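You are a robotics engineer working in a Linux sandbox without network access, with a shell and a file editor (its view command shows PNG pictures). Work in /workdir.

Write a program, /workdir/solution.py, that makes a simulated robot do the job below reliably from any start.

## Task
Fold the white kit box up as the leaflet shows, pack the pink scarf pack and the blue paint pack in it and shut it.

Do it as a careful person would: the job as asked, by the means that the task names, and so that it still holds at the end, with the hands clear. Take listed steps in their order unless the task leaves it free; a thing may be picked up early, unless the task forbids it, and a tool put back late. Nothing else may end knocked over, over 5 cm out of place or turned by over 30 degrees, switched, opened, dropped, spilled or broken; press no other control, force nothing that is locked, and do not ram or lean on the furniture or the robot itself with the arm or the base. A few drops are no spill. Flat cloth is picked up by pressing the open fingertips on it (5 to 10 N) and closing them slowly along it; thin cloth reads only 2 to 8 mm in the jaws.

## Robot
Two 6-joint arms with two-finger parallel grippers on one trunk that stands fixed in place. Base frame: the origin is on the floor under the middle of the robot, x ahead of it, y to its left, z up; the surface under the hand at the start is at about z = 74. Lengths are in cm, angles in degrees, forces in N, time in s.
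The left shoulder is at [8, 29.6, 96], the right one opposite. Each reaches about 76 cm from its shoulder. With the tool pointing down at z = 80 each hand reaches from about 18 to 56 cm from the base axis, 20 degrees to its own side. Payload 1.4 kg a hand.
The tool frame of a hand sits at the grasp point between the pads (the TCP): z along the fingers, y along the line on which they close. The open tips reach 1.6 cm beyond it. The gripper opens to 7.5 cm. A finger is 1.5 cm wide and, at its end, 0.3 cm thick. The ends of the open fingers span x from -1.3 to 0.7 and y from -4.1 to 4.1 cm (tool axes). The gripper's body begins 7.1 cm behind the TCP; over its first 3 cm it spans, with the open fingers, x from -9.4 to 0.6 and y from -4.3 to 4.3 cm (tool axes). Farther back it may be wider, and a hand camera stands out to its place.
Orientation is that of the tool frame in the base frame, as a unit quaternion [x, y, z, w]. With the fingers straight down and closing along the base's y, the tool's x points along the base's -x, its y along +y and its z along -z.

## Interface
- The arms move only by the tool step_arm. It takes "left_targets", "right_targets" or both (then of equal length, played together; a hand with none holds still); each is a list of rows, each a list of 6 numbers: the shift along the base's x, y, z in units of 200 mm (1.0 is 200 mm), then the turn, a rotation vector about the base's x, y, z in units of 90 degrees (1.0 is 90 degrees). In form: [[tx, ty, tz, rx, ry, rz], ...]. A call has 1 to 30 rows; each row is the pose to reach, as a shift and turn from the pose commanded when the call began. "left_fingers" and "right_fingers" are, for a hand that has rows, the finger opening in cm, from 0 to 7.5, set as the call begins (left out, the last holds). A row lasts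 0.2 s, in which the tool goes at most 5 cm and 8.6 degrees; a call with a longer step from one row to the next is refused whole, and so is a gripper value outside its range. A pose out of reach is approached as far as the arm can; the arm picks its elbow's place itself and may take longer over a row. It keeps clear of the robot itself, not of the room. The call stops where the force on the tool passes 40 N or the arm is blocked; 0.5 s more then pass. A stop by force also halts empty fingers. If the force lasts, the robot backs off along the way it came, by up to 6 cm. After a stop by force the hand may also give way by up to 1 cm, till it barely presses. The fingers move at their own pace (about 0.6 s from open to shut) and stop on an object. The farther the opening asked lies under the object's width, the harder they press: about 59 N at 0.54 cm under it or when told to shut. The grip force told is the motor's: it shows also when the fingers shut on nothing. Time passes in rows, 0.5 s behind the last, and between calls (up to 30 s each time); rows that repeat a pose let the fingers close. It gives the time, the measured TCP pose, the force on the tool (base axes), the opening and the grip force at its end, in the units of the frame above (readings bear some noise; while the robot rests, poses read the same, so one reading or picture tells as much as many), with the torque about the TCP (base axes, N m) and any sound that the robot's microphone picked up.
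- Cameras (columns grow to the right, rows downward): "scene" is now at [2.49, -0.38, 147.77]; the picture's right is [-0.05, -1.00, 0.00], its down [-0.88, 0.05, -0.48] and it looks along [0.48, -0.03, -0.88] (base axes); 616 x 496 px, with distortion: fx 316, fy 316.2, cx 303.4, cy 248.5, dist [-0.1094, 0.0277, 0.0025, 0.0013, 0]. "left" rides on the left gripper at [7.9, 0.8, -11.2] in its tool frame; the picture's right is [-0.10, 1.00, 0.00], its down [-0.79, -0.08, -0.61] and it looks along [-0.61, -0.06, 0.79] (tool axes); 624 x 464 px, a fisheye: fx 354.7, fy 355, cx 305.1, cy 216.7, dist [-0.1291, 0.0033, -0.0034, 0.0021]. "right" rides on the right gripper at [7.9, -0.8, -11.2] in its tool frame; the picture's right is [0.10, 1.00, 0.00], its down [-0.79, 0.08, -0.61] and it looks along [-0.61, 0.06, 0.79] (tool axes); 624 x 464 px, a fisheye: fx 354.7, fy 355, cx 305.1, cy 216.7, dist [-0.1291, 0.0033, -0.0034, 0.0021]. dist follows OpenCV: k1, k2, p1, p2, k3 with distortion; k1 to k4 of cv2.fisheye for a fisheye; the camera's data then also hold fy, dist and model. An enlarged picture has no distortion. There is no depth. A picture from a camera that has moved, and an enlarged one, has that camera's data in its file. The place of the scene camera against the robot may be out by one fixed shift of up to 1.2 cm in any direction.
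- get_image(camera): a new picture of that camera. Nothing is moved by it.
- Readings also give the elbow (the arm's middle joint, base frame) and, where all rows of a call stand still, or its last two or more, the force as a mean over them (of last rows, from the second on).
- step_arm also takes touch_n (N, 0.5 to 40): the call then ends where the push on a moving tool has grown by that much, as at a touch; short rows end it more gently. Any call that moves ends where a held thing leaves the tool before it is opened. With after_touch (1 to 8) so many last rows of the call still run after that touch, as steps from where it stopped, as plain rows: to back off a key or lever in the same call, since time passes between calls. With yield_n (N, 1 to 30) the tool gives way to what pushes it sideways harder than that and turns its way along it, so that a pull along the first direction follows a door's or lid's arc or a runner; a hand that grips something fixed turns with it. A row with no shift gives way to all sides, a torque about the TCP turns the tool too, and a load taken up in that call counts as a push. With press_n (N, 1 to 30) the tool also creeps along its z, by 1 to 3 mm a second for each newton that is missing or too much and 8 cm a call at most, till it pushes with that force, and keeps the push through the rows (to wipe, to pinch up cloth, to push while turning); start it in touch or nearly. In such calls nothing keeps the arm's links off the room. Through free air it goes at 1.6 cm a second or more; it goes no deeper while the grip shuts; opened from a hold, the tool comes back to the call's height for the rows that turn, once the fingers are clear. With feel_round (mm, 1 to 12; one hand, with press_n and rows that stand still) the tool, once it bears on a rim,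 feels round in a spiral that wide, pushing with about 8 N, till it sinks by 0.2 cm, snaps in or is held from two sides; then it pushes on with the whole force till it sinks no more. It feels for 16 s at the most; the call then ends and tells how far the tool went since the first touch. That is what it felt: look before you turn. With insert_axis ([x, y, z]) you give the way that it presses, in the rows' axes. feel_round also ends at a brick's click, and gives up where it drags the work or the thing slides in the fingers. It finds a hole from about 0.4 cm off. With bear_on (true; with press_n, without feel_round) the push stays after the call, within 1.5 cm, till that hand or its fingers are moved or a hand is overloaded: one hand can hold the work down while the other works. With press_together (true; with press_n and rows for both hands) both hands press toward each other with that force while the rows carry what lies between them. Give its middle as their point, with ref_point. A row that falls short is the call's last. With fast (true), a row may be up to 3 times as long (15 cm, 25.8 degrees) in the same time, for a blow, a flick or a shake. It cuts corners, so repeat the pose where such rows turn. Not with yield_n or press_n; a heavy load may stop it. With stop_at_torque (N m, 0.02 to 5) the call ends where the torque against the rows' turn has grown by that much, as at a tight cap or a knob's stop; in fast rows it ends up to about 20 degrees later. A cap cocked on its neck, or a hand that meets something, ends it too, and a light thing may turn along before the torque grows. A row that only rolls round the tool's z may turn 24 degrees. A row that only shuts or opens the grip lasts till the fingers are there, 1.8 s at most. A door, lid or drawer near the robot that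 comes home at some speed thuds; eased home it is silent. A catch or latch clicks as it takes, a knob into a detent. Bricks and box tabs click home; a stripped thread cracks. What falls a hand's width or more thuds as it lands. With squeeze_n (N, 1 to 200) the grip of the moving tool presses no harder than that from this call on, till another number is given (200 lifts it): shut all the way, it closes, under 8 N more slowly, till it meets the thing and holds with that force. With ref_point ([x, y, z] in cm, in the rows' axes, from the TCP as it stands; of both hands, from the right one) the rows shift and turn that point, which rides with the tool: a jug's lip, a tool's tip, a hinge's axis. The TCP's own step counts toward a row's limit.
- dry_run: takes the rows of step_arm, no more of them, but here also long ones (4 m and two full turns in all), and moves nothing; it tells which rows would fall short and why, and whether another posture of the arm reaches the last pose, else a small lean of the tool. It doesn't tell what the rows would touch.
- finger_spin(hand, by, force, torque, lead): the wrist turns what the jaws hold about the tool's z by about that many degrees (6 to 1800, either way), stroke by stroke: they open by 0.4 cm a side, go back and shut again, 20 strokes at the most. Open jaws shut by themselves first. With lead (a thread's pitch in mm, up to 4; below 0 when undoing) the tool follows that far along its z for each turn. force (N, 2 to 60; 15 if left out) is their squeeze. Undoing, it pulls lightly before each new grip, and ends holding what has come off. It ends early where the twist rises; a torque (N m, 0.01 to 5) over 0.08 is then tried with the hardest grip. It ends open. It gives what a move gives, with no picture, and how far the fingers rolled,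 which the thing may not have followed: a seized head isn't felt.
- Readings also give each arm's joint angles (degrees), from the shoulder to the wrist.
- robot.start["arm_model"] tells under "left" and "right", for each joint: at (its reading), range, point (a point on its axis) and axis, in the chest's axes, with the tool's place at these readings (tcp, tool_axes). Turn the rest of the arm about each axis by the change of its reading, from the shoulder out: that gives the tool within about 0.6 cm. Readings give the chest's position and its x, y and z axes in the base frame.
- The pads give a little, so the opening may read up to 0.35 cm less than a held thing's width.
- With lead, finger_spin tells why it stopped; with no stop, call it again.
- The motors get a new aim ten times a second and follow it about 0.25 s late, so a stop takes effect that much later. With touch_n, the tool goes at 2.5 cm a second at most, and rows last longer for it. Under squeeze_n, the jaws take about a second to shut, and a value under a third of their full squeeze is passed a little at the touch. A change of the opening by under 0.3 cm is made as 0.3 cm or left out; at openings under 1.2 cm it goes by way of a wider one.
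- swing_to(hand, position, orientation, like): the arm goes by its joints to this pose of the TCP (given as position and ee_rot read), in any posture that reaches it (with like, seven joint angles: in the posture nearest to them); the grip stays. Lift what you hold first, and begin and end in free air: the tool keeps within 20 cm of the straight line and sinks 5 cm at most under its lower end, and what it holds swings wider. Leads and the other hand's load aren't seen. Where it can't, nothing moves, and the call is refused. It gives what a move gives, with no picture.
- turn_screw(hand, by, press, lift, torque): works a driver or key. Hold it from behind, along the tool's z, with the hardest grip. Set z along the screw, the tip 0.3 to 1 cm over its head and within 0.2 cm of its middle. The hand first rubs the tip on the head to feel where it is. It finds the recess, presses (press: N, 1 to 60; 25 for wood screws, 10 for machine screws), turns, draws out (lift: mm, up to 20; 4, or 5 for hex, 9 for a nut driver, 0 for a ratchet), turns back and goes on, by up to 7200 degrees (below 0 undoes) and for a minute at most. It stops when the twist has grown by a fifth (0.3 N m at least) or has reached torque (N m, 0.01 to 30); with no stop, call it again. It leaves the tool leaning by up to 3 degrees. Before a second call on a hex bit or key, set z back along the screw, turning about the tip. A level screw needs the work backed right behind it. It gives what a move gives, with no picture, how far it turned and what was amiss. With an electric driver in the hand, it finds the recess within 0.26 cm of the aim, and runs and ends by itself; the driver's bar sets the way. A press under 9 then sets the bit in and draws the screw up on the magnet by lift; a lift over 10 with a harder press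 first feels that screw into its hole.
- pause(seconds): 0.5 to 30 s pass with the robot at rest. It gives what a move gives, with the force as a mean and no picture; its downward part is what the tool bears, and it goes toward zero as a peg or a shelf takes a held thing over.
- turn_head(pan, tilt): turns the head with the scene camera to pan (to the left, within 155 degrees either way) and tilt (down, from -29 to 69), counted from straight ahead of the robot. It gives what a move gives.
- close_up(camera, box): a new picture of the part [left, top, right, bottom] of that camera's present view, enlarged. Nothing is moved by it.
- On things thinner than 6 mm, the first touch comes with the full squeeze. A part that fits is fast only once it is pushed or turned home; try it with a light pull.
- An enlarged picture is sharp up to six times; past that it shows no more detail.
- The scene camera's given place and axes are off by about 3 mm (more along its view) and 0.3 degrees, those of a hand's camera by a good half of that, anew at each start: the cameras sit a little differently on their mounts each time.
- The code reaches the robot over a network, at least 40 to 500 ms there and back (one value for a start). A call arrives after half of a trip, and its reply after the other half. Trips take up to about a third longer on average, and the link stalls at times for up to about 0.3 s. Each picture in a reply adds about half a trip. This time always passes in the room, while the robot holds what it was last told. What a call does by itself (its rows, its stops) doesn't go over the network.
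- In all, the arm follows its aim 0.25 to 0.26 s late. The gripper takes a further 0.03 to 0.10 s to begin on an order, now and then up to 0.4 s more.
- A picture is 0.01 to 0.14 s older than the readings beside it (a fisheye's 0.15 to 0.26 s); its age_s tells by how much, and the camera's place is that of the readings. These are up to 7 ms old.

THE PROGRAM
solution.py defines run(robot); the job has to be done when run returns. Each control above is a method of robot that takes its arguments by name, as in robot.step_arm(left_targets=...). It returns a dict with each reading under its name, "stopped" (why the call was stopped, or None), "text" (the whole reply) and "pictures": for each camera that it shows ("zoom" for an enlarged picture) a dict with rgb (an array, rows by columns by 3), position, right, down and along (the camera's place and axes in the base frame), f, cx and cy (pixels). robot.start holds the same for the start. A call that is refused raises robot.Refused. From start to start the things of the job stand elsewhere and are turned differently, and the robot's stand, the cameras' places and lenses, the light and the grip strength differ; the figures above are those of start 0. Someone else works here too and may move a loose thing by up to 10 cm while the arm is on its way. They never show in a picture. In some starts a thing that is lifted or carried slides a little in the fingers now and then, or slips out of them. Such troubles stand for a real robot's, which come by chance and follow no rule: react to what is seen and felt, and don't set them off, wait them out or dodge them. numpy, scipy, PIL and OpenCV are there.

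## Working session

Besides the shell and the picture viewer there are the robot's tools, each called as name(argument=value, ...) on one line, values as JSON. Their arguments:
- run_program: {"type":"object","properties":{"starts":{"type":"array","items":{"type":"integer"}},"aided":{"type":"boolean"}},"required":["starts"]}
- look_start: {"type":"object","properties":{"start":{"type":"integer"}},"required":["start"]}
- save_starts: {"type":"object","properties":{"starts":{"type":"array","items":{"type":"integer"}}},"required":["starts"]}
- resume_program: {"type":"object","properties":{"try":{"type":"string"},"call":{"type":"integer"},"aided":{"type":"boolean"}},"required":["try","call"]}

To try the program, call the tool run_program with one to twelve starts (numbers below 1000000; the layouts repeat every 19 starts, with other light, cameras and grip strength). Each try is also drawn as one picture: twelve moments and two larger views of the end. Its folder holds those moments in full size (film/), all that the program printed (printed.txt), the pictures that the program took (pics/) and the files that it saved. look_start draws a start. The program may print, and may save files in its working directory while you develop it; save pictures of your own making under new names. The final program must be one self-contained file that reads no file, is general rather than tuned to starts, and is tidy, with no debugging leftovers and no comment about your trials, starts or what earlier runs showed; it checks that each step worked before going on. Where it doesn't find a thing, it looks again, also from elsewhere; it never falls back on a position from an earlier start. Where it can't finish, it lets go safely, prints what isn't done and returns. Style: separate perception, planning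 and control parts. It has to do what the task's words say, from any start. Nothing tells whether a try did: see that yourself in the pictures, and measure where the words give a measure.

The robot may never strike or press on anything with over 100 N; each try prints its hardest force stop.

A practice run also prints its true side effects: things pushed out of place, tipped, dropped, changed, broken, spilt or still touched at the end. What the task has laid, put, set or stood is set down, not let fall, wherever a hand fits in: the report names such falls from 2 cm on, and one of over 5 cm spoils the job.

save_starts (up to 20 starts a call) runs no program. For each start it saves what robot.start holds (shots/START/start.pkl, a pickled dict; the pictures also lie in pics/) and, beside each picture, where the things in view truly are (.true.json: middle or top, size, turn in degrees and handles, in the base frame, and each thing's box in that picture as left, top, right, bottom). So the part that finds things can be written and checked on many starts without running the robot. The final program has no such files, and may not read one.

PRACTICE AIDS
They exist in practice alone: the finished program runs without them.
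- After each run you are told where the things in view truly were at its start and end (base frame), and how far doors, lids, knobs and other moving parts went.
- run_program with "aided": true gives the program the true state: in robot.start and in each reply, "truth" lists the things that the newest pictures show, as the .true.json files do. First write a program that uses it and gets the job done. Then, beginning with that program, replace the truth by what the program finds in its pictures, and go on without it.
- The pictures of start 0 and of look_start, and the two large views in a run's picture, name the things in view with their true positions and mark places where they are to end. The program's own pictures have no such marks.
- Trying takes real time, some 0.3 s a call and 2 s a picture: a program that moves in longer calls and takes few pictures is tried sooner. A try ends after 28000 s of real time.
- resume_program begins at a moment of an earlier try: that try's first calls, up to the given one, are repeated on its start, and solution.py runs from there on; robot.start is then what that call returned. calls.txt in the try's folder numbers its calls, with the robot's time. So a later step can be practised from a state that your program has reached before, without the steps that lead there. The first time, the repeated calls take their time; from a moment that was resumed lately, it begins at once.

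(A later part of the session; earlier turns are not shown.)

```bash
cd /workdir; cat src/4_control.py
```

```text
# ====================================================================================== control

class Arms:
    """Moves the hands along true poses, allowing for the arms' errors and their softness."""

    def __init__(self, robot, scene):
        self.robot, self.scene, self.reading = robot, scene, robot.start
        self.command = {hand: self.read(hand) for hand in SIGN}
        self.parked, self.adrift = dict.fromkeys(SIGN, False), set()
        self.heard = ''

    def call(self, control, **arguments):
        reply = getattr(self.robot, control)(**arguments)
        if 'left_position' in reply:
            self.reading = reply
        self.heard += ' '.join(line for line in reply['text'].splitlines() if line.startswith('heard'))
        return reply

    def clicks(self):
        return self.heard.count('click')

    def read(self, hand):
        return (np.array(self.reading[f'{hand}_position'], float),
                Rotation.from_quat(self.reading[f'{hand}_ee_rot']).as_matrix())

    def joints(self, hand):
        return inverse(hand, *self.read(hand))

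    def opening(self, hand):
        return self.reading[f'{hand}_gripper_width']

    def pose(self, hand):
        """Where the middle of the fingertips truly is."""
        tcp, axes = self.scene.errors[hand].true_pose(self.joints(hand))
        return Pose(tcp + axes @ TIP, axes)

    def aim(self, hand, pose):
        """The pose to command so that the hand takes this true pose and exerts its force."""
        q = self.scene.errors[hand].joints_for(pose.point - pose.axes @ pose.at, pose.axes)
        if joint_margin(q) < -3:
            raise Retry('a pose is out of reach')
        angles, lag = give(hand, q, pose.force, pose.at)
        q = q + angles * MOST_LAG / max(lag, MOST_LAG)
        return forward(hand, np.clip(q, JOINT_MIN + .5, JOINT_MAX - .5))[:2]

    def rows(self, paths, step, swing):
        """Cuts the hands' paths into rows of at most so many cm and degrees."""
        paths = {hand: [self.command[hand]] + path for hand, path in paths.items()}
        rows = {hand: [] for hand in paths}
        for k in range(1, len(next(iter(paths.values())))):
            moves = {hand: (path[k][0] - path[k - 1][0], turn_vector(path[k][1] @ path[k - 1][1].T))
                     for hand, path in paths.items()}
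            count = int(max(max(norm(shift) / step, norm(spin) / swing) for shift, spin in moves.values()) + .9999)
            for (hand, (shift, spin)), share in itertools.product(moves.items(), np.linspace(0, 1, max(count, 1) + 1)[1:]):
                rows[hand].append((paths[hand][k - 1][0] + share * shift, turn(share * spin) @ paths[hand][k - 1][1]))
        return rows

    def play(self, paths, openings=None, step=4., swing=8., wait=0, **options):
        """Plays commanded poses for one or both hands; `wait` rows more let the fingers close."""
        rows = {hand: path + path[-1:] * wait for hand, path in self.rows(paths, step, swing).items()}
        fingers = {f'{hand}_fingers': float(np.clip(opening, 0, 7.5))
                   for hand, opening in (openings or {}).items() if opening is not None}
        self.parked.update(dict.fromkeys(paths, False))
        for first in range(0, len(next(iter(rows.values()))), 20):
            targets = {f'{hand}_targets': [
                np.r_[(tcp - self.command[hand][0]) / 20, turn_vector(axes @ self.command[hand][1].T) / 90].tolist()
                for tcp, axes in path[first:first + 20]] for hand, path in rows.items()}
            reply = self.call('step_arm', **targets, **fingers, **options)
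            short = [hand for hand in SIGN if reply['stopped'] or f'{hand} hand out of reach' in reply['text']]
            self.command.update({hand: path[first:first + 20][-1] for hand, path in rows.items()})
            self.command.update({hand: self.read(hand) for hand in short})
            if short:
                self.adrift.update(short)
                for hand in short:
                    try:
                        self.settle(hand)
                    except self.robot.Refused as e:
                        print('REFUSED', e)
                return reply['stopped'] or 'out of reach'
        return None

    def move(self, paths, openings=None, frame=None, **options):
        """Moves hands along lists of true poses, given in a frame or else in the base frame."""
        paths = {hand: [self.aim(hand, in_world(frame, pose) if frame else pose) for pose in path]
                 for hand, path in paths.items()}
        holding = {hand: [self.command[hand]] for hand in SIGN if hand not in paths and not self.parked[hand]}
        stop = self.play(paths, openings, **options)
        for _ in range(2):
            if stop and 'left the' in stop and not self.scene.carried:        # a panel has turned in the fingers
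                if holding:
                    self.play(holding, step=2)
                lead = next(iter(paths))
                tcp, axes = self.command[lead]
                nearest = int(np.argmin([norm(p - tcp) + norm(turn_vector(a @ axes.T)) / 10 for p, a in paths[lead]]))
                stop = self.play({hand: path[nearest:] for hand, path in paths.items()}, openings, **options)
        if stop and (stop != 'out of reach' or any(
                norm(self.command[hand][0] - path[-1][0]) > 1.5 for hand, path in paths.items())):
            raise Retry(stop)

    def grip(self, hand, opening, squeeze=200, wait=2):
        self.play({hand: [self.command[hand]]}, {hand: opening}, wait=wait, squeeze_n=squeeze)

    def relax(self, hand):
        """Stops pressing."""
        self.play({hand: [self.read(hand)]}, step=1)

    def travel(self, hand, pose, opening=None):
        """Takes a hand through free air to a true pose."""
        goal = inverse(hand, *self.aim(hand, pose))
        start = np.clip(inverse(hand, *self.command[hand]), JOINT_MIN, JOINT_MAX)
        other = balls(forward(OTHER[hand], self.joints(OTHER[hand])))
        width = self.opening(hand) if opening is None else opening
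        path, room = self.scene.route(hand, start, goal, width, other, self.scene.carried)
        if room < -.3:
            raise Retry('no clear path')
        stop = self.play({hand: list(zip(*forward(hand, path)[:2]))}, {hand: opening}, step=4.8, swing=8.4)
        if stop and (stop != 'out of reach' or norm(self.command[hand][0] - forward(hand, goal).tcp) > 1.5):
            raise Retry(stop)

    def park(self, hand):
        """Parks a hand; after a stop, when the command is known only roughly, it is given anew as a whole pose."""
        if not self.parked[hand]:
            self.travel(hand, PARK[hand])
            self.parked[hand] = True
        if hand in self.adrift:
            self.settle(hand)

    def settle(self, hand):
        """Gives a hand's command anew as a whole pose, since after a stop it is known only roughly."""
        tcp, axes = self.command[hand]
        self.call('swing_to', hand=hand, position=tcp.tolist(), orientation=Rotation.from_matrix(axes).as_quat().tolist(),
                  like=self.reading[f'{hand}_joint angles'])
        self.adrift.remove(hand)

    def withdraw(self, hand):
        """Lets go, stands the hand upright about its fingertips, lifts it and parks it."""
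        def go(point, axes):
            if self.scene.ease(hand, (point - axes @ TIP)[None], axes[None])[0] <= 0:
                return False
            self.play({hand: [self.aim(hand, Pose(point, axes))]}, step=1.5, swing=6)
            return True

        if self.parked[hand]:
            return self.park(hand)
        self.relax(hand)
        if .08 < self.opening(hand) < 6:
            self.grip(hand, self.opening(hand) + 2.5)
        point, axes = self.pose(hand)[:2]
        upright = unit(np.cross(axes[:, 2], -Z)) * np.degrees(np.arccos(np.clip(-axes[2, 2], -1, 1)))
        if point[2] < TABLE + 8:
            any(go(point + 1.5 * Z, turn(share * upright) @ axes) for share in (1, .7, .4))
        point, axes = self.pose(hand)[:2]
        any(go(point + rise * Z, axes) for rise in (8, 5, 3) if point[2] + rise < TABLE + 14)
        self.park(hand)


class Eyes:
    """Takes pictures and keeps the scene up to date."""
    HEAD_POSES = ((-8, 62), (-30, 58), (15, 58))

    def __init__(self, arms):
        self.arms, self.scene = arms, arms.scene
        self.correction, self.white, self.wide = np.zeros(6), {}, None

    def view(self, picture, camera='scene'):
        if camera != 'scene':
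            view = View(picture, white=self.white.get(camera))
        else:
            shadows = np.concatenate([arm_shadow(hand, self.arms.joints(hand)) for hand in SIGN])
            view = View(picture, shadows, self.white.get(camera))
            view.shift(self.correction, view.position)
        self.white.setdefault(camera, view.white)
        return view

    def whole(self):
        self.wide = self.view(self.arms.call('get_image', camera='scene')['pictures']['scene'])
        return self.wide

    def zoom(self, points, margin=3.):
        """An enlarged scene picture that holds these points."""
        points = points[points[:, 0] > min(CHEST_FRONT + 2, points[:, 0].max() - 5)]
        pixels = self.wide.project(np.r_[points + margin * heading(45) * 1.4, points - margin * heading(45) * 1.4])
        size = np.array(self.wide.table.shape[::-1])
        half = size / 2 * np.clip((np.ptp(pixels, axis=0) / size).max(), 1 / 6, 1)
        middle = np.clip((pixels.min(0) + pixels.max(0)) / 2, half, size - half)
        window = [int(k) for k in np.r_[middle - half, middle + half]]
        return self.view(self.arms.call('close_up', camera='scene', box=window)['pictures']['zoom'])

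    def from_hand(self, hand):
        """A picture from a hand's camera, placed where that camera truly is."""
        view = self.view(self.arms.call('get_image', camera=hand)['pictures'][hand], hand)
        (tcp, axes), error, true = self.arms.read(hand), self.scene.errors[hand], self.arms.pose(hand)
        true_tcp, true_axes = true.point + true.axes @ (error.camera_shift - TIP), true.axes @ error.camera_turn
        view.shift(np.r_[true_tcp - tcp, turn_vector(true_axes @ axes.T)], tcp)
        return view, true_tcp, true_axes

    def search_box(self, box, yaws, panels=None):
        """Seeks a box folded like this one all over the table, judging by these panels."""
        top = TopView(self.whole())
        table = self.scene.table or top.borders([])
        if table is None:
            return None
        places, best = search_box(top, table, box, yaws, self.scene.leaflet), None
        for _ in range(2):
            fits = [fit_box(top.view, place, (), (2, 1.5, 1, .6), panels) for place in places]
            best = max(fits, key=lambda fit: certainty(top.view, fit, panels))
            places = [best] + [box.at(best.x + x, best.y + y, best.yaw + yaw)
                               for x, y, yaw in itertools.product((-2, 2), (-1.5, 1.5), (-5, 5))]
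        return best if certainty(top.view, best, panels) > .25 else None

    def survey(self):
        """Finds the blank, the table, the leaflet and the packs, and the scene camera's own error."""
        scene = self.scene
        for pan, tilt in self.HEAD_POSES:
            self.arms.call('turn_head', pan=pan, tilt=tilt)
            scene.box = self.search_box(Box(0, 0, 0), range(-180, 180, 4))
            if scene.box:
                break
        else:
            raise Trouble('the blank was not found')
        view = self.zoom(scene.box.rim())
        for reaches in ((1, .6), (.4, .3), (.2, .2)):
            scene.box = fit_box(view, scene.box, reaches=reaches)
            motion, scene.box = fit_scene_camera(view, scene.box, self.correction, reaches[-1])
            self.correction = self.correction + motion
        self.look_round()

    def look_round(self):
        """Finds the table's borders, the leaflet and the packs that are not packed yet."""
        scene, top = self.scene, TopView(self.whole())
        if scene.table is None:
            scene.table = top.borders(scene.box.outlines())
        scene.leaflet = find_leaflet(top, scene.table, scene.box) or scene.leaflet
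        for name in set(PACK_SIZES) - set(scene.packed):
            scene.packs.pop(name, None)
            pack, _ = find_pack(top.view, name)
            if pack:
                scene.packs[name] = pack

    def calibrate(self, hand):
        """Learns an arm's errors from its camera's pictures of the blank."""
        arms, scene, sightings = self.arms, self.scene, []
        picture, (tcp, axes) = arms.call('get_image', camera=hand)['pictures'][hand], arms.read(hand)
        camera = (np.array(picture['position']) - tcp) @ axes, np.array(picture['along']) @ axes
        for pose in scene.viewpoints(hand, camera, 14):
            try:
                arms.travel(hand, pose, 7.5)
            except Retry:
                continue
            view, tcp, axes = self.from_hand(hand)
            sighting = sight_hand(view, scene.box, arms.joints(hand), tcp, axes, 3 if len(sightings) > 2 else 7.5)
            if sighting:
                sightings.append(sighting)
            if sighting and len(sightings) in (1, 3, 7):
                scene.errors[hand], _ = fit_arm(hand, sightings)
        arms.park(hand)
        if len(sightings) < 7:
            return False
        scene.errors[hand], misfits = fit_arm(hand, sightings)
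        return np.median(misfits) < 5

    def relocate(self, box, steady):
        """Finds the box's place by these panels, near where it was or else anywhere."""
        view = self.zoom(box.rim())
        found = fit_box(view, box, reaches=(1.5, 1, .6, .3), panels=steady)
        if match(view, found, steady)[0] > .6:
            return view, found
        for pan, tilt in self.HEAD_POSES[1:] + self.HEAD_POSES[:1]:
            other = self.search_box(box, np.arange(box.yaw - 60, box.yaw + 61, 4), steady)
            if other:
                view = self.zoom(other.rim())
                return view, fit_box(view, other, reaches=(.8, .5, .3), panels=steady)
            self.arms.call('turn_head', pan=pan, tilt=tilt)
        raise Trouble('the box was lost from sight')

    def look(self, box, doubts=()):
        """Measures the box, expected to be like this one; doubts are lists of angles among which to search."""
        scene = self.scene
        moved = {k for candidates in doubts for name in candidates[0] for k in carried_by(name)}
        view, box = self.relocate(box, [k for k in range(len(NAMES)) if k not in moved])
        for candidates in doubts:
            box = scan_creases(view, box, candidates)
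        free = [name for name in NAMES[1:] if not (scene.locked and name in LOCKED)]
        box = fit_box(view, box, free, (.4, .3, .2))
        for name in free:
            share, count = match(view, box, [NAMES.index(name)])
            if share < .3 and count > 10 and name not in ('wall top', 'inner wall'):
                box = fit_box(view, scan_creases(view, box, angles_of(name), margin=6), [name], (.3, .2))
        scene.box = box

    def check_box(self, hand):
        """Makes sure that the box is still where it was seen."""
        box = self.scene.box
        view = self.zoom(box.rim())
        if match(view, box)[1] < 60:
            view = self.from_hand(hand)[0]
        found = fit_box(view, box, reaches=(.5, .3))
        share, count = match(view, found)
        if count > 25 and (share < .45 or norm(found.rim() - box.rim()).mean() > .45):
            raise Retry('the box has been moved')

    def check_pack(self, hand, pack):
        """Makes sure that a pack under a hand is still where it was seen."""
        view = self.from_hand(hand)[0]
        points = pack.world(np.array(list(itertools.product((-.4, -.2, 0, .2, .4), (-.25, .25), (1,)))) * pack.size)
        points = points[view.sees(points)] + pack.floor * Z
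        if len(points) > 3 and sample(np.float32(pack_colour(view, pack.name)), view.project(points)).mean() < .55:
            raise Retry(f'the {pack.name} has been moved')

    def look_at_packs(self):
        """Finds the packs, and tells those that lie well in the box from those that are loose."""
        scene = self.scene
        for name in PACK_SIZES:
            for pan, tilt in self.HEAD_POSES[1:] + self.HEAD_POSES[:1]:
                pack, _ = find_pack(self.whole(), name)
                if pack:
                    break
                self.arms.call('turn_head', pan=pan, tilt=tilt)
            else:
                raise Trouble(f'the {name} was not found')
            inside = abs(scene.box.local(pack.origin)[:2]).max() < HALF_DEPTH
            pack = find_pack(self.zoom(pack.corners()), name, CARD * inside)[0] or pack
            stowed = Pack(name, *scene.box.local(pack.origin)[:2], pack.yaw - scene.box.yaw, pack.floor)
            scene.packs.pop(name, None)
            scene.packed.pop(name, None)
            if scene.locked and well_packed(stowed, slack=.6):
                scene.packed[name] = stowed
            else:
                scene.packs[name] = pack


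class Hand:
    """One hand at work in a frame."""

    def __init__(self, eyes, name, frame):
        self.eyes, self.arms, self.name, self.frame = eyes, eyes.arms, name, frame

    def opening(self):
        return self.arms.opening(self.name)

    def tip(self):
        return self.frame.local(self.arms.pose(self.name).point)

    def travel(self, pose, opening=None):
        self.arms.travel(self.name, in_world(self.frame, pose), opening)

    def approach(self, pose, opening):
        """Comes to a pose over the box and, unless the other hand holds it, looks whether the box is still there."""
        self.travel(pose, opening)
        if self.arms.parked[OTHER[self.name]]:
            self.eyes.check_box(self.name)

    def go(self, poses, opening=None, **options):
        self.arms.move({self.name: [poses] if isinstance(poses, Pose) else poses}, {self.name: opening},
                       self.frame, **options)

    def grip(self, opening, squeeze=200, wait=2):
        self.arms.grip(self.name, opening, squeeze, wait)

    def expect_grip(self, least, most):
        if self.opening() > most:
            self.dwell(1)
        if not least <= self.opening() <= most:
            raise Retry(f'the {self.name} fingers read {self.opening():.2f} cm')

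    def dwell(self, seconds=8):
        """Holds a crease bent, so that it takes more of the bend."""
        self.arms.call('pause', seconds=seconds)

    def park(self):
        self.arms.park(self.name)
```

```bash
cd /workdir; cat src/1_model.py; cat tools/lg.py; cat tools/build.py
```

```text
"""Folds a mailer box up from its flat blank, packs two packs into it and shuts it.

The file has five parts: models, perception, planning, control and the steps of the job.
Lengths are in cm, angles in degrees and forces in N.  The box frame has its origin on the table
under the middle of the box's base; its axes are u (toward the front wall), v and z (up).
"""
import itertools
from collections import Counter, namedtuple

import cv2
import numpy as np
from scipy import ndimage
from scipy.optimize import least_squares, minimize
from scipy.spatial.transform import Rotation


class Trouble(Exception):
    """The job cannot be finished."""


class Retry(Exception):
    """A step has to be planned anew from a fresh look."""


# ======================================================================================= models

X, Y, Z = np.eye(3)
TABLE = 74.0
SIGN = {'left': 1, 'right': -1}
OTHER = {'left': 'right', 'right': 'left'}


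def dot(a, b):
    return (a * b).sum(-1)


def norm(v):
    return np.linalg.norm(v, axis=-1)


def unit(v):
    return v / (norm(v)[..., None] + 1e-12)


def sin(angle):
    return np.sin(np.radians(angle))


def cos(angle):
    return np.cos(np.radians(angle))


def atan(y, x):
    return np.degrees(np.arctan2(y, x))


def wrap(angle):
    return (angle + 180) % 360 - 180


def heading(angle):
    """Level unit vector(s) at this angle from the first axis."""
    return np.stack([cos(angle), sin(angle), np.zeros(np.shape(angle))], -1)


def rising(angle):
    """Unit vector in the box's u-z plane, at this angle above u."""
    return np.array([cos(angle), 0, sin(angle)])


def rot(axis, angle):
    """Matrix (or stack of matrices) of a turn about a unit axis."""
    x, y, z = axis
    skew = np.array([[0, -z, y], [z, 0, -x], [-y, x, 0.]])
    angle = np.asarray(angle)[..., None, None]
    return np.eye(3) + sin(angle) * skew + (1 - cos(angle)) * (skew @ skew)


def turn(vector):
    return Rotation.from_rotvec(np.radians(vector)).as_matrix()


def turn_vector(matrix):
    return np.degrees(Rotation.from_matrix(matrix).as_rotvec())


def down(yaw=0., pitch=0., roll=0.):
    """Tool pointing down, its body toward the heading yaw; pitch tips the fingers that way."""
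    return rot(Z, yaw) @ rot(X, roll) @ rot(Y, -pitch) @ np.diag([-1., 1, -1])


def half_planes(outline):
    """Outward normals and offsets of the convex hull of points in the plane."""
    hull = cv2.convexHull(np.float32(outline))[:, 0].astype(float)
    along = unit(np.roll(hull, -1, 0) - hull)
    normals = np.c_[along[:, 1], -along[:, 0]]
    return normals, dot(normals, hull)


def outside(planes, points):
    """How far points lie outside a convex outline; below zero inside it."""
    normals, offsets = planes
    return (points[..., :2] @ normals.T - offsets).max(-1)


# ---------------------------------------------------------------------------------------- arms

TIP = np.array([0, 0, 1.6])
WRIST = np.array([-4.4, 0, -16.63])
UPPER_ARM, FOREARM, FOREARM_BEND, WRIST_LINK = 26.4, 25.23, 103.77, 7.4
JOINT_MIN = np.array([-148, -88, 2, -88, 2, -118.])
JOINT_MAX = np.array([173, 118, 175, 88, 178, 118.])
JOINT_STIFFNESS = np.array([80, 80, 80, 10, 10, 10.])        # N m per radian
MOST_LAG = 13.5                                              # cm that the TCP may be behind its command
LINK_MASS = np.array([1.5, 1.0, 0.45, 0.9])
CHEST_FRONT, CHEST_Z, CHEST_HALF = 15.3, 82.55, 2.8

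Chain = namedtuple('Chain', 'tcp axes joints joint_axes')


def shoulder(hand):
    return np.array([6, 30. * SIGN[hand], 96])


def inverse(hand, tcp, axes):
    """Joint angles for tool poses; NaN where a pose is out of reach."""
    sign, wrist = SIGN[hand], tcp + axes @ WRIST - shoulder(hand)
    azimuth = atan(wrist[..., 1], wrist[..., 0])
    out, across = heading(azimuth), heading(azimuth + 90)
    x, z = axes[..., 0], axes[..., 2]
    sideways = dot(z, across)
    link = unit(z - sideways[..., None] * across)
    link_angle = (atan(link[..., 2], dot(link, out)) + 270) % 360 - 270
    far = dot(wrist, out) - 2 - WRIST_LINK * dot(link, out)
    high = wrist[..., 2] - WRIST_LINK * link[..., 2]
    span = np.hypot(far, high)
    opening = (span ** 2 + UPPER_ARM ** 2 - FOREARM ** 2) / (2 * span * UPPER_ARM)
    beyond = (span > UPPER_ARM + FOREARM + .7) | (span < 5)
    upper = atan(high, far) + np.degrees(np.arccos(np.where(beyond, np.nan, np.clip(opening, -1, 1))))
    q2 = 90 - upper
    q3 = FOREARM_BEND - q2 - atan(high - UPPER_ARM * sin(upper), far - UPPER_ARM * cos(upper))
    normal = np.cross(across, link)
    return np.stack([-sign * azimuth, q2, q3, 90 - q2 - q3 - link_angle,
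                     90 + sign * np.degrees(np.arcsin(np.clip(sideways, -1, 1))),
                     -sign * atan(dot(x, np.cross(z, normal)), dot(x, normal))], -1)


def forward(hand, q):
    """Tool pose, joint places and joint axes for joint angles."""
    sign = SIGN[hand]
    out, across = heading(-sign * q[..., 0]), heading(90 - sign * q[..., 0])
    q2, q3, q4, q5, q6 = (q[..., k, None] for k in range(1, 6))

    def toward(elevation):
        return out * cos(elevation) + Z * sin(elevation)

    root = shoulder(hand) + 2 * out
    elbow = root + UPPER_ARM * toward(90 - q2)
    bend = elbow + FOREARM * toward(FOREARM_BEND - q2 - q3)
    link = toward(90 - q2 - q3 - q4)
    wrist, normal = bend + WRIST_LINK * link, np.cross(link, across)
    z = link * cos(q5 - 90) + across * sign * sin(q5 - 90)
    x = -normal * cos(q6) + np.cross(z, normal) * sign * sin(q6)
    axes = np.stack([x, np.cross(z, x), z], -1)
    return Chain(wrist - axes @ WRIST, axes,
                 np.stack([root - 2 * out, root, elbow, bend, wrist, wrist], -2),
                 np.stack([-sign * Z + 0 * out, across, across, across, sign * normal, -sign * z], -2))


def joint_margin(q):
    """Degrees to the nearest joint's end, or eighths of a cm to the end of the arm's reach."""
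    stretch = (UPPER_ARM + FOREARM) * (1 - cos((q[..., 2] + 90 - FOREARM_BEND) / 2))
    return np.nan_to_num(np.minimum(np.minimum(q - JOINT_MIN, JOINT_MAX - q).min(-1), 8 * stretch), nan=-50)


def give(hand, q, force, at=TIP):
    """How far the joints give when the tool's point `at` exerts a force, and how far the TCP then lags."""
    chain = forward(hand, q)
    levers = np.cross(chain.joint_axes, ((chain.tcp + chain.axes @ at)[..., None, :] - chain.joints) / 100)
    angles = np.degrees(dot(levers, force[..., None, :]) / JOINT_STIFFNESS)
    return angles, norm(forward(hand, q + angles).tcp - chain.tcp)


def gravity_torque(hand, q):
    chain = forward(hand, q)
    joints = chain.joints
    centres = np.concatenate([(joints[..., 1:4, :] + joints[..., 2:5, :]) / 2,
                              joints[..., 4:5, :] + 6 * chain.axes[..., None, :, 2]], -2)
    moments = np.cross((centres[..., None, :, :] - joints[..., None, :]) / 100, -9.81 * LINK_MASS[:, None] * Z)
    borne = np.arange(4) >= np.minimum(np.arange(6) - 1, 3)[:, None]
    return dot((moments * borne[..., None]).sum(-2), chain.joint_axes)


def both_sides(balls):
    return np.array([(x, sign * y, z, r) for x, y, z, r in balls for sign in ((1, -1) if y else (1,))])


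# Balls (x, y, z, radius) that cover the open hand, for keeping off the trunk and the leaflet.
HAND_COVER = both_sides([(-1.33, 2.95, -2.48, 3.49), (-8.07, 4.64, -6.13, 2.85), (-.33, 4.69, -5.47, 2.64),
                         (.15, 3.85, 1.25, 1.43), (-4.5, 3.6, -10, 3.57), (8.69, 0, -12.13, 2.5),
                         (5.69, 0, -11.8, 2.1)])
COVER_RADII = np.r_[HAND_COVER[:, 3], 4.14, 4.14, 5.56, 3.6, 3.6, 3.6, 4.5]
HAND_CORNERS = both_sides([(-9.4, 4.3, -7.1, 0), (.6, 4.3, -7.1, 0), (10, 2, -10.5, 0)])[:, :3]
# Closer fitting balls of the forearm, the wrist link and the hand, for keeping the arms apart.
FOREARM_BALLS = both_sides([(2.3, 0, 1.1, 3.3), (-.5, 0, -2.2, 4.6), (-1, 0, -8.2, 4.8), (-.7, 0, -16.2, 3.2),
                            (0, 0, -23.4, 5.2), (.3, 0, 1.7, 3.4)])
WRIST_BALLS = both_sides([(-.6, 0, -1.3, 3.9), (.1, 0, .9, 3.2), (-7.1, 0, .9, 2.9), (-6.9, 0, -1.9, 2.9)])
HAND_BALLS = both_sides([(8.6, 0, -12, 1.8), (4.5, 0, -12, 1.5), (-4.3, 0, -12.6, 2.8), (-9.2, 3.2, -7, 1.3),
                         (-4.6, 3.3, -8.3, 1.4), (0, 3.7, -7.3, 1.2), (-.3, 0, 0, 1), (-2, 0, -3.5, 1.8)])
BALL_RADII = np.r_[FOREARM_BALLS[:, 3], WRIST_BALLS[:, 3], HAND_BALLS[:, 3]]


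def placed(origin, axes, points):
    return origin[..., None, :] + points[..., :3] @ np.swapaxes(axes, -1, -2)


def cover(chain):
    elbow, bend, wrist = (chain.joints[..., k, :] for k in (2, 3, 4))
    links = [wrist, (bend + wrist) / 2] + [bend + (elbow - bend) * k / 4 for k in range(5)]
    return np.concatenate([placed(chain.tcp, chain.axes, HAND_COVER), np.stack(links, -2)], -2)


def balls(chain):
    parts, across = [placed(chain.tcp, chain.axes, HAND_BALLS)], chain.joint_axes[..., 1, :]
    for k, link in ((4, WRIST_BALLS), (3, FOREARM_BALLS)):
        along = unit(chain.joints[..., k, :] - chain.joints[..., k - 1, :])
        parts.insert(0, placed(chain.joints[..., k, :], np.stack([np.cross(across, along), across, along], -1), link))
    return np.concatenate(parts, -2)


def arm_gap(these, those):
    """Room between two arms, given by their balls."""
    gaps = norm(these[..., :, None, :] - those[..., None, :, :]) - BALL_RADII[:, None] - BALL_RADII
    return gaps.min((-1, -2))


def fixture_gap(chain, centres):
    """Room between an arm (with its cover) and the trunk, and under the arm and the hand's body."""
    x, y, z = np.moveaxis(centres, -1, 0)
    chest = np.hypot(np.maximum(x - CHEST_FRONT, 0), np.maximum(abs(z - CHEST_Z) - CHEST_HALF, 0))
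    shoulders = np.sqrt((x - 6.6) ** 2 + (abs(y) - 30) ** 2 + (z - 96) ** 2) - 5
    lowest = np.minimum((z - COVER_RADII)[..., len(HAND_COVER):].min(-1),
                        placed(chain.tcp, chain.axes, HAND_CORNERS)[..., 2].min(-1))
    return np.minimum((np.minimum(chest, shoulders) - COVER_RADII).min(-1), lowest - TABLE)


def hand_gap(tip, axes, opening, points):
    """Room between a hand (wedge-shaped fingers, body and camera) and the nearest of the points."""
    if not len(points):
        return np.full(tip.shape[:-1], 99.)
    local = (points - tip[..., None, :]) @ axes
    x, y, back = local[..., 0], abs(local[..., 1]) - np.asarray(opening)[..., None] / 2, -local[..., 2]
    finger = np.maximum.reduce([x - .7, -.68 * (x + .5 + 1.05 * back), -y, y - np.clip(.3 + .28 * back, .3, 2.3),
                                -back, back - 8.7])
    body = np.maximum.reduce([abs(x + 4.6) - 6, abs(local[..., 1]) - 5, 8.7 - back, back - 22])
    camera = norm(local - [8.3, 0, -13.6]) - 2.6
    return np.minimum.reduce([finger, body, camera]).min(-1)


class ArmError:
    """How the true pose of a tool differs from its readings: joint offsets, sag and a shift."""
    SAG = np.array([0, .05, .15, .35, 1.2, 0])                 # degrees per N m
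    SPREAD = np.r_[[2] * 6, .01, .05, .07, .2, .4, .01, 1.2, 1.2, .4, .3, .3, [.15] * 3, [.2] * 3]

    def __init__(self, hand, values=np.zeros(len(SPREAD))):
        self.hand = hand
        self.offset, self.sag, self.shift, tilt, self.camera_shift, camera_turn = np.split(values, [6, 12, 15, 17, 20])
        self.tilt, self.camera_turn = turn(np.r_[tilt, 0]), turn(camera_turn)

    def bend(self, q):
        return self.offset + (self.SAG + self.sag) * gravity_torque(self.hand, q)

    def true_pose(self, q):
        tcp, axes = forward(self.hand, q + self.bend(q))[:2]
        return self.tilt @ (tcp - TABLE * Z) + TABLE * Z + self.shift, self.tilt @ axes

    def joints_for(self, tcp, axes):
        q = inverse(self.hand, (tcp - self.shift - TABLE * Z) @ self.tilt + TABLE * Z, self.tilt.T @ axes)
        return q - self.bend(q)


# -------------------------------------------------------------------------------------- things

CARD = 0.25
HALF_DEPTH, HALF_WIDTH, WALL, WALL_TOP, LID = 8.15, 8.65, 5.11, 0.67, 15.3

Panel = namedtuple('Panel', 'parent hinge away outline')


def mirrored(half):
    return half + [(u, -v) for u, v in half[::-1]]


def blank_panels():
    """Panels of the flat blank: a point of each one's crease, its heading from there and its outline."""
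    panels = {
        'base': Panel(None, (0, 0), 0, mirrored([(8.15, 8.65), (-8.15, 8.65)])),
        'front wall': Panel('base', (8.15, 0), 0, mirrored([(13.26, 8.73), (8.15, 8.73)])),
        'wall top': Panel('front wall', (13.26, 0), 0, mirrored([(13.93, 8.28), (13.26, 8.32)])),
        'inner wall': Panel('wall top', (13.93, 0), 0, mirrored(
            [(18.76, 2.93), (19.06, 3.12), (19.06, 6.18), (18.76, 6.37), (18.76, 7.99), (13.93, 8.28)])),
        'back wall': Panel('base', (-8.15, 0), 180, mirrored([(-8.15, 8.6), (-13.26, 8.6)])),
        'lid': Panel('back wall', (-13.26, 0), 180, mirrored([(-13.26, 8.2), (-28.56, 8.2)])),
        'flap': Panel('lid', (-28.56, 0), 180, mirrored([(-28.56, 7.62), (-32.73, 6.45)]))}
    half = {
        'side': Panel('base', (0, 8.65), 90, [(7.82, 8.65), (7.82, 13.63), (-7.82, 13.63), (-7.82, 8.65)]),
        'front ear': Panel('side', (7.82, 0), 0,
                           [(13.8, 8.88), (13.8, 12.45), (11.84, 13.45), (7.82, 13.45), (7.82, 8.88)]),
        'back ear': Panel('side', (-7.82, 0), 180,
                          [(-7.82, 8.9), (-7.82, 13.45), (-11.6, 13.45), (-13.57, 12.48), (-13.57, 8.9)]),
        'wing': Panel('lid', (-22, 8.2), 90, [(-13.82, 8.2), (-13.98, 8.98), (-14.55, 9.83), (-15.46, 10.67),
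                                              (-16.86, 11.55), (-18.55, 12.37), (-26.17, 12.37), (-27.8, 8.2)])}
    for (side, sign), (name, (parent, (u, v), away, outline)) in itertools.product(SIDES.items(), half.items()):
        panels[f'{side} {name}'] = Panel(f'{side} {parent}' if parent in half else parent, (u, sign * v), sign * away,
                                         [(a, sign * b) for a, b in outline[::sign]])
    return panels


SIDES = {'right': 1, 'left': -1}
PANELS = blank_panels()
NAMES = list(PANELS)
PLANES = [half_planes(panel.outline) for panel in PANELS.values()]
LOCKED = {'front wall': 90, 'wall top': 90, 'inner wall': 90, 'right front ear': 90, 'left front ear': 90}
TABS = 2
FRONT_EARS = [NAMES.index(f'{side} front ear') for side in SIDES]


def carried_by(name):
    """Numbers of the panels that turn with a crease."""
    return [NAMES.index(name)] + [k for child in NAMES if PANELS[child].parent == name for k in carried_by(child)]


def blank_rims(step=0.4):
    """Points along the panels' rims: place, outward direction, panel number and whether the rim is cut."""
    places, outward, numbers = [], [], []
    for number, panel in enumerate(PANELS.values()):
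        corners = np.c_[panel.outline, np.full(len(panel.outline), CARD / 2)]
        for a, b in zip(corners, np.roll(corners, -1, 0)):
            count = int(norm(b - a) / step)
            places += [a + (b - a) * (k + .5) / count for k in range(count)]
            outward += [np.cross(unit(b - a), Z)] * count
            numbers += [number] * count
    places, outward, numbers = np.array(places), np.array(outward), np.array(numbers)
    joined = [(outside(planes, places + .04 * outward) < 0) & (numbers != k) for k, planes in enumerate(PLANES)]
    return places, outward, numbers, ~np.any(joined, 0)


RIM, RIM_OUTWARD, RIM_PANEL, RIM_CUT = blank_rims()


class Placed:
    """Something that stands on the table."""

    def __init__(self, x, y, yaw):
        self.x, self.y, self.yaw = x, y, yaw
        self.origin, self.axes = np.array([x, y, TABLE]), rot(Z, yaw)

    def world(self, points):
        return self.origin + np.asarray(points) @ self.axes.T

    def local(self, points):
        return (points - self.origin) @ self.axes


class Box(Placed):
    """The box: where it stands and how far each crease is folded."""

    def __init__(self, x, y, yaw, angles=None):
        super().__init__(x, y, yaw)
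        self.angles = {name: 0. for name in NAMES} | (angles or {})

    def __getitem__(self, name):
        return self.angles[name]

    def at(self, x, y, yaw):
        return Box(x, y, yaw, self.angles)

    def folded(self, angles):
        return Box(self.x, self.y, self.yaw, self.angles | angles)

    def frames(self):
        """For each panel, the turn and shift that take it from the flat blank to its place."""
        frames = {None: (self.axes, self.origin)}
        for name, panel in PANELS.items():
            fold, hinge = rot(heading(panel.away - 90), self[name]), np.r_[panel.hinge, CARD / 2]
            axes, origin = frames[panel.parent]
            frames[name] = axes @ fold, axes @ (hinge - fold @ hinge) + origin
        return np.array([frames[name][0] for name in NAMES]), np.array([frames[name][1] for name in NAMES])

    def rim(self, above=-1., without=()):
        """Points along the rims that stand at least so high above the table, without those of some panels."""
        axes, origins = self.frames()
        points = (dot(axes[RIM_PANEL], RIM[:, None]) + origins[RIM_PANEL])[::2]
        return points[(points[:, 2] > TABLE + above) & ~np.isin(RIM_PANEL[::2], without)]

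    def outlines(self):
        return [placed(origin, axes, np.c_[panel.outline, np.full(len(panel.outline), CARD / 2)])
                for panel, axes, origin in zip(PANELS.values(), *self.frames())]


def curl(box):
    """How far the inner wall is turned against the front wall."""
    return box['wall top'] + box['inner wall']


PACK_SIZES = {'pink scarf pack': np.array([11.5, 4.8, 2.0]), 'blue paint pack': np.array([11.0, 4.0, 1.8])}


class Pack(Placed):
    """A pack that lies flat, its long side along its first axis."""

    def __init__(self, name, x, y, yaw, floor=0.):
        super().__init__(x, y, yaw)
        self.name, self.size, self.floor = name, PACK_SIZES[name], floor

    def corners(self):
        return self.world(np.array(list(itertools.product((-.5, .5), (-.5, .5), (0, 1)))) * self.size + self.floor * Z)

    def rim(self):
        grid = np.array(list(itertools.product(np.linspace(-.5, .5, 11), (-.5, 0, .5), (.4, 1))))
        return self.world(grid * self.size + self.floor * Z)


def packs_apart(pack, other):
    return outside(half_planes(other.corners()[:, :2]), pack.rim()).min() > .3


def well_packed(pack, slack):
    """Whether a pack, given in the box's frame, leaves room for the flap, the wings and the back wall."""
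    u, v, _ = pack.corners().T
    return u.min() > -7.4 - slack and u.max() < 6.3 + slack and abs(v).max() < 7.2 + slack


class Leaflet(Placed):
    """The leaflet's board; its origin is the middle of its lower edge, and it leans back along its first axis."""
    WIDTH, DEPTH, HEIGHT = 42., 13.6, 26.5

    def face(self, across, up):
        """Points of the board, by their place across it and their share of its height."""
        across, up = np.broadcast_arrays(across, up)
        return np.stack([up * self.DEPTH, across, up * self.HEIGHT], -1)

    def outline(self):
        return self.world(self.face(np.array([-.5, .5, .5, -.5]) * self.WIDTH, np.array([0, 0, 1, 1])))

    def gap(self, points):
        back, across, up = np.moveaxis(self.local(points), -1, 0)
        front = (up * self.DEPTH - back * self.HEIGHT) / np.hypot(self.DEPTH, self.HEIGHT)
        return np.maximum.reduce([front, abs(across) - self.WIDTH / 2, up - self.HEIGHT])
#!/usr/bin/env python3
"""lg.py RUN [from] [to]: compact step log;  lg.py RUN t N: trace of the step that starts at call N"""
import sys,re,glob
run=glob.glob(f'/workdir/runs/{sys.argv[1]}*')
for r in sorted(run):
    L=open(r+'/log.txt').read().splitlines()
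    if len(sys.argv)>2 and sys.argv[2]=='t':
        i=next(k for k,l in enumerate(L) if re.match(rf'\[{sys.argv[3]}\] \d+s >',l))
        for l in L[i:]:
            print(re.sub(r' +',' ',l)[:150])
            if re.match(r'\[\d+\] \d+s +=',l): break
        continue
    a,b=(int(sys.argv[2]) if len(sys.argv)>2 else 0),(int(sys.argv[3]) if len(sys.argv)>3 else 99999);n=0;out='';print('==',r[14:]);last=None;reach=0
    for l in L:
        m=re.match(r'\[(\d+)\] \d+s (>|   =:|prepared:) (.*)',l)
        if l.startswith('      '): continue
        if m: n=int(m[1])
        if not a<=n<=b: continue
        if m and m[2]=='>':
            t=m[3]
            for x,y in (('fold the ',''),(' the ',' '),('flip=','f'),('pitch=','p'),('lead=','l'),('right ','R '),('left ','L '),("'flip': ",'f'),("'pitch': ",'p'),("'v': ",'v')): t=t.replace(x,y)
            out+=f'\n{n} '+re.sub(r' at=\(.*?\)','',t).strip();reach=0
        elif m:
            p=re.match(r'at \((.*?)\)(?: err \((.*?)\))?(.*)',m[3]);P=[float(v) for v in p[1].split()];E=[float(v) for v in (p[2] or '0 0 0').split()]
            moved=last is None or max(abs(P[0]-last[0]),abs(P[1]-last[1]),.3*abs(P[2]-last[2]))>.9
            if moved: last=P
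            out+=' =>'+(' @(%.0f %.0f %.0f)'%tuple(P) if moved else '')+(f' ERR({p[2]})' if max(abs(E[0]),abs(E[1]),.4*abs(E[2]))>.8 else '')
            for k,e,t in re.findall(r'(\w+)=(-?\d+)(?:/(-?\d+))?',p[3]):
                if t and abs(int(e))<5 and abs(int(t))<5: continue
                out+=f' {k}={e}' if not t else f' {k}={t}' if abs(int(e)-int(t))<3 else f' {k}={e}/{t}'
        elif 'out of reach' in l and '!!' in l:
            reach+=1
            if reach==1: out+=' !reach['+l.split('(')[-1][-35:]+']'
        elif 'STOP' in l: out+=' !STOP'+l.split(']')[0].strip()+']'+l.split('):')[-1][:32]
        elif 'heard' in l: out+=' '+l.split('!!')[1][:40]
        elif 'PRINT' in l: out+=' !!'+l.split('PRINT')[1].split(':',1)[-1].replace('; looking again','')[:70]
        elif 'cal ' in l or 'leaflet (' in l or 'pack (' in l: pass
        else: out+='\n'+l[:160]
    print(out.strip())
#!/usr/bin/env python3
"""build.py final | dev [key=value ...] [resume=TRY:CALL] [extra=file]"""
import sys,glob,pickle,base64,py_compile
text=''.join(open(f).read() for f in sorted(glob.glob('/workdir/src/[0-9]_*.py')))
if sys.argv[1]=='dev':
    cfg={}
    for a in sys.argv[2:]:
        k,v=a.split('=',1);cfg[k]=int(v) if v.isdigit() else v
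    if 'resume' in cfg:
        t,n=cfg.pop('resume').split(':');S=pickle.load(open(f'/workdir/runs/{t}/states.pkl','rb'))
        assert int(n) in S,list(S);cfg['state']=base64.b64encode(pickle.dumps(S[int(n)])).decode()
    extra=open(cfg.pop('extra')).read() if 'extra' in cfg else ''
    text+=f'\nCONFIG = {cfg!r}\n'+open('/workdir/tools/overlay.py').read()+extra
open('/workdir/solution.py','w').write(text);py_compile.compile('/workdir/solution.py',doraise=True)
```

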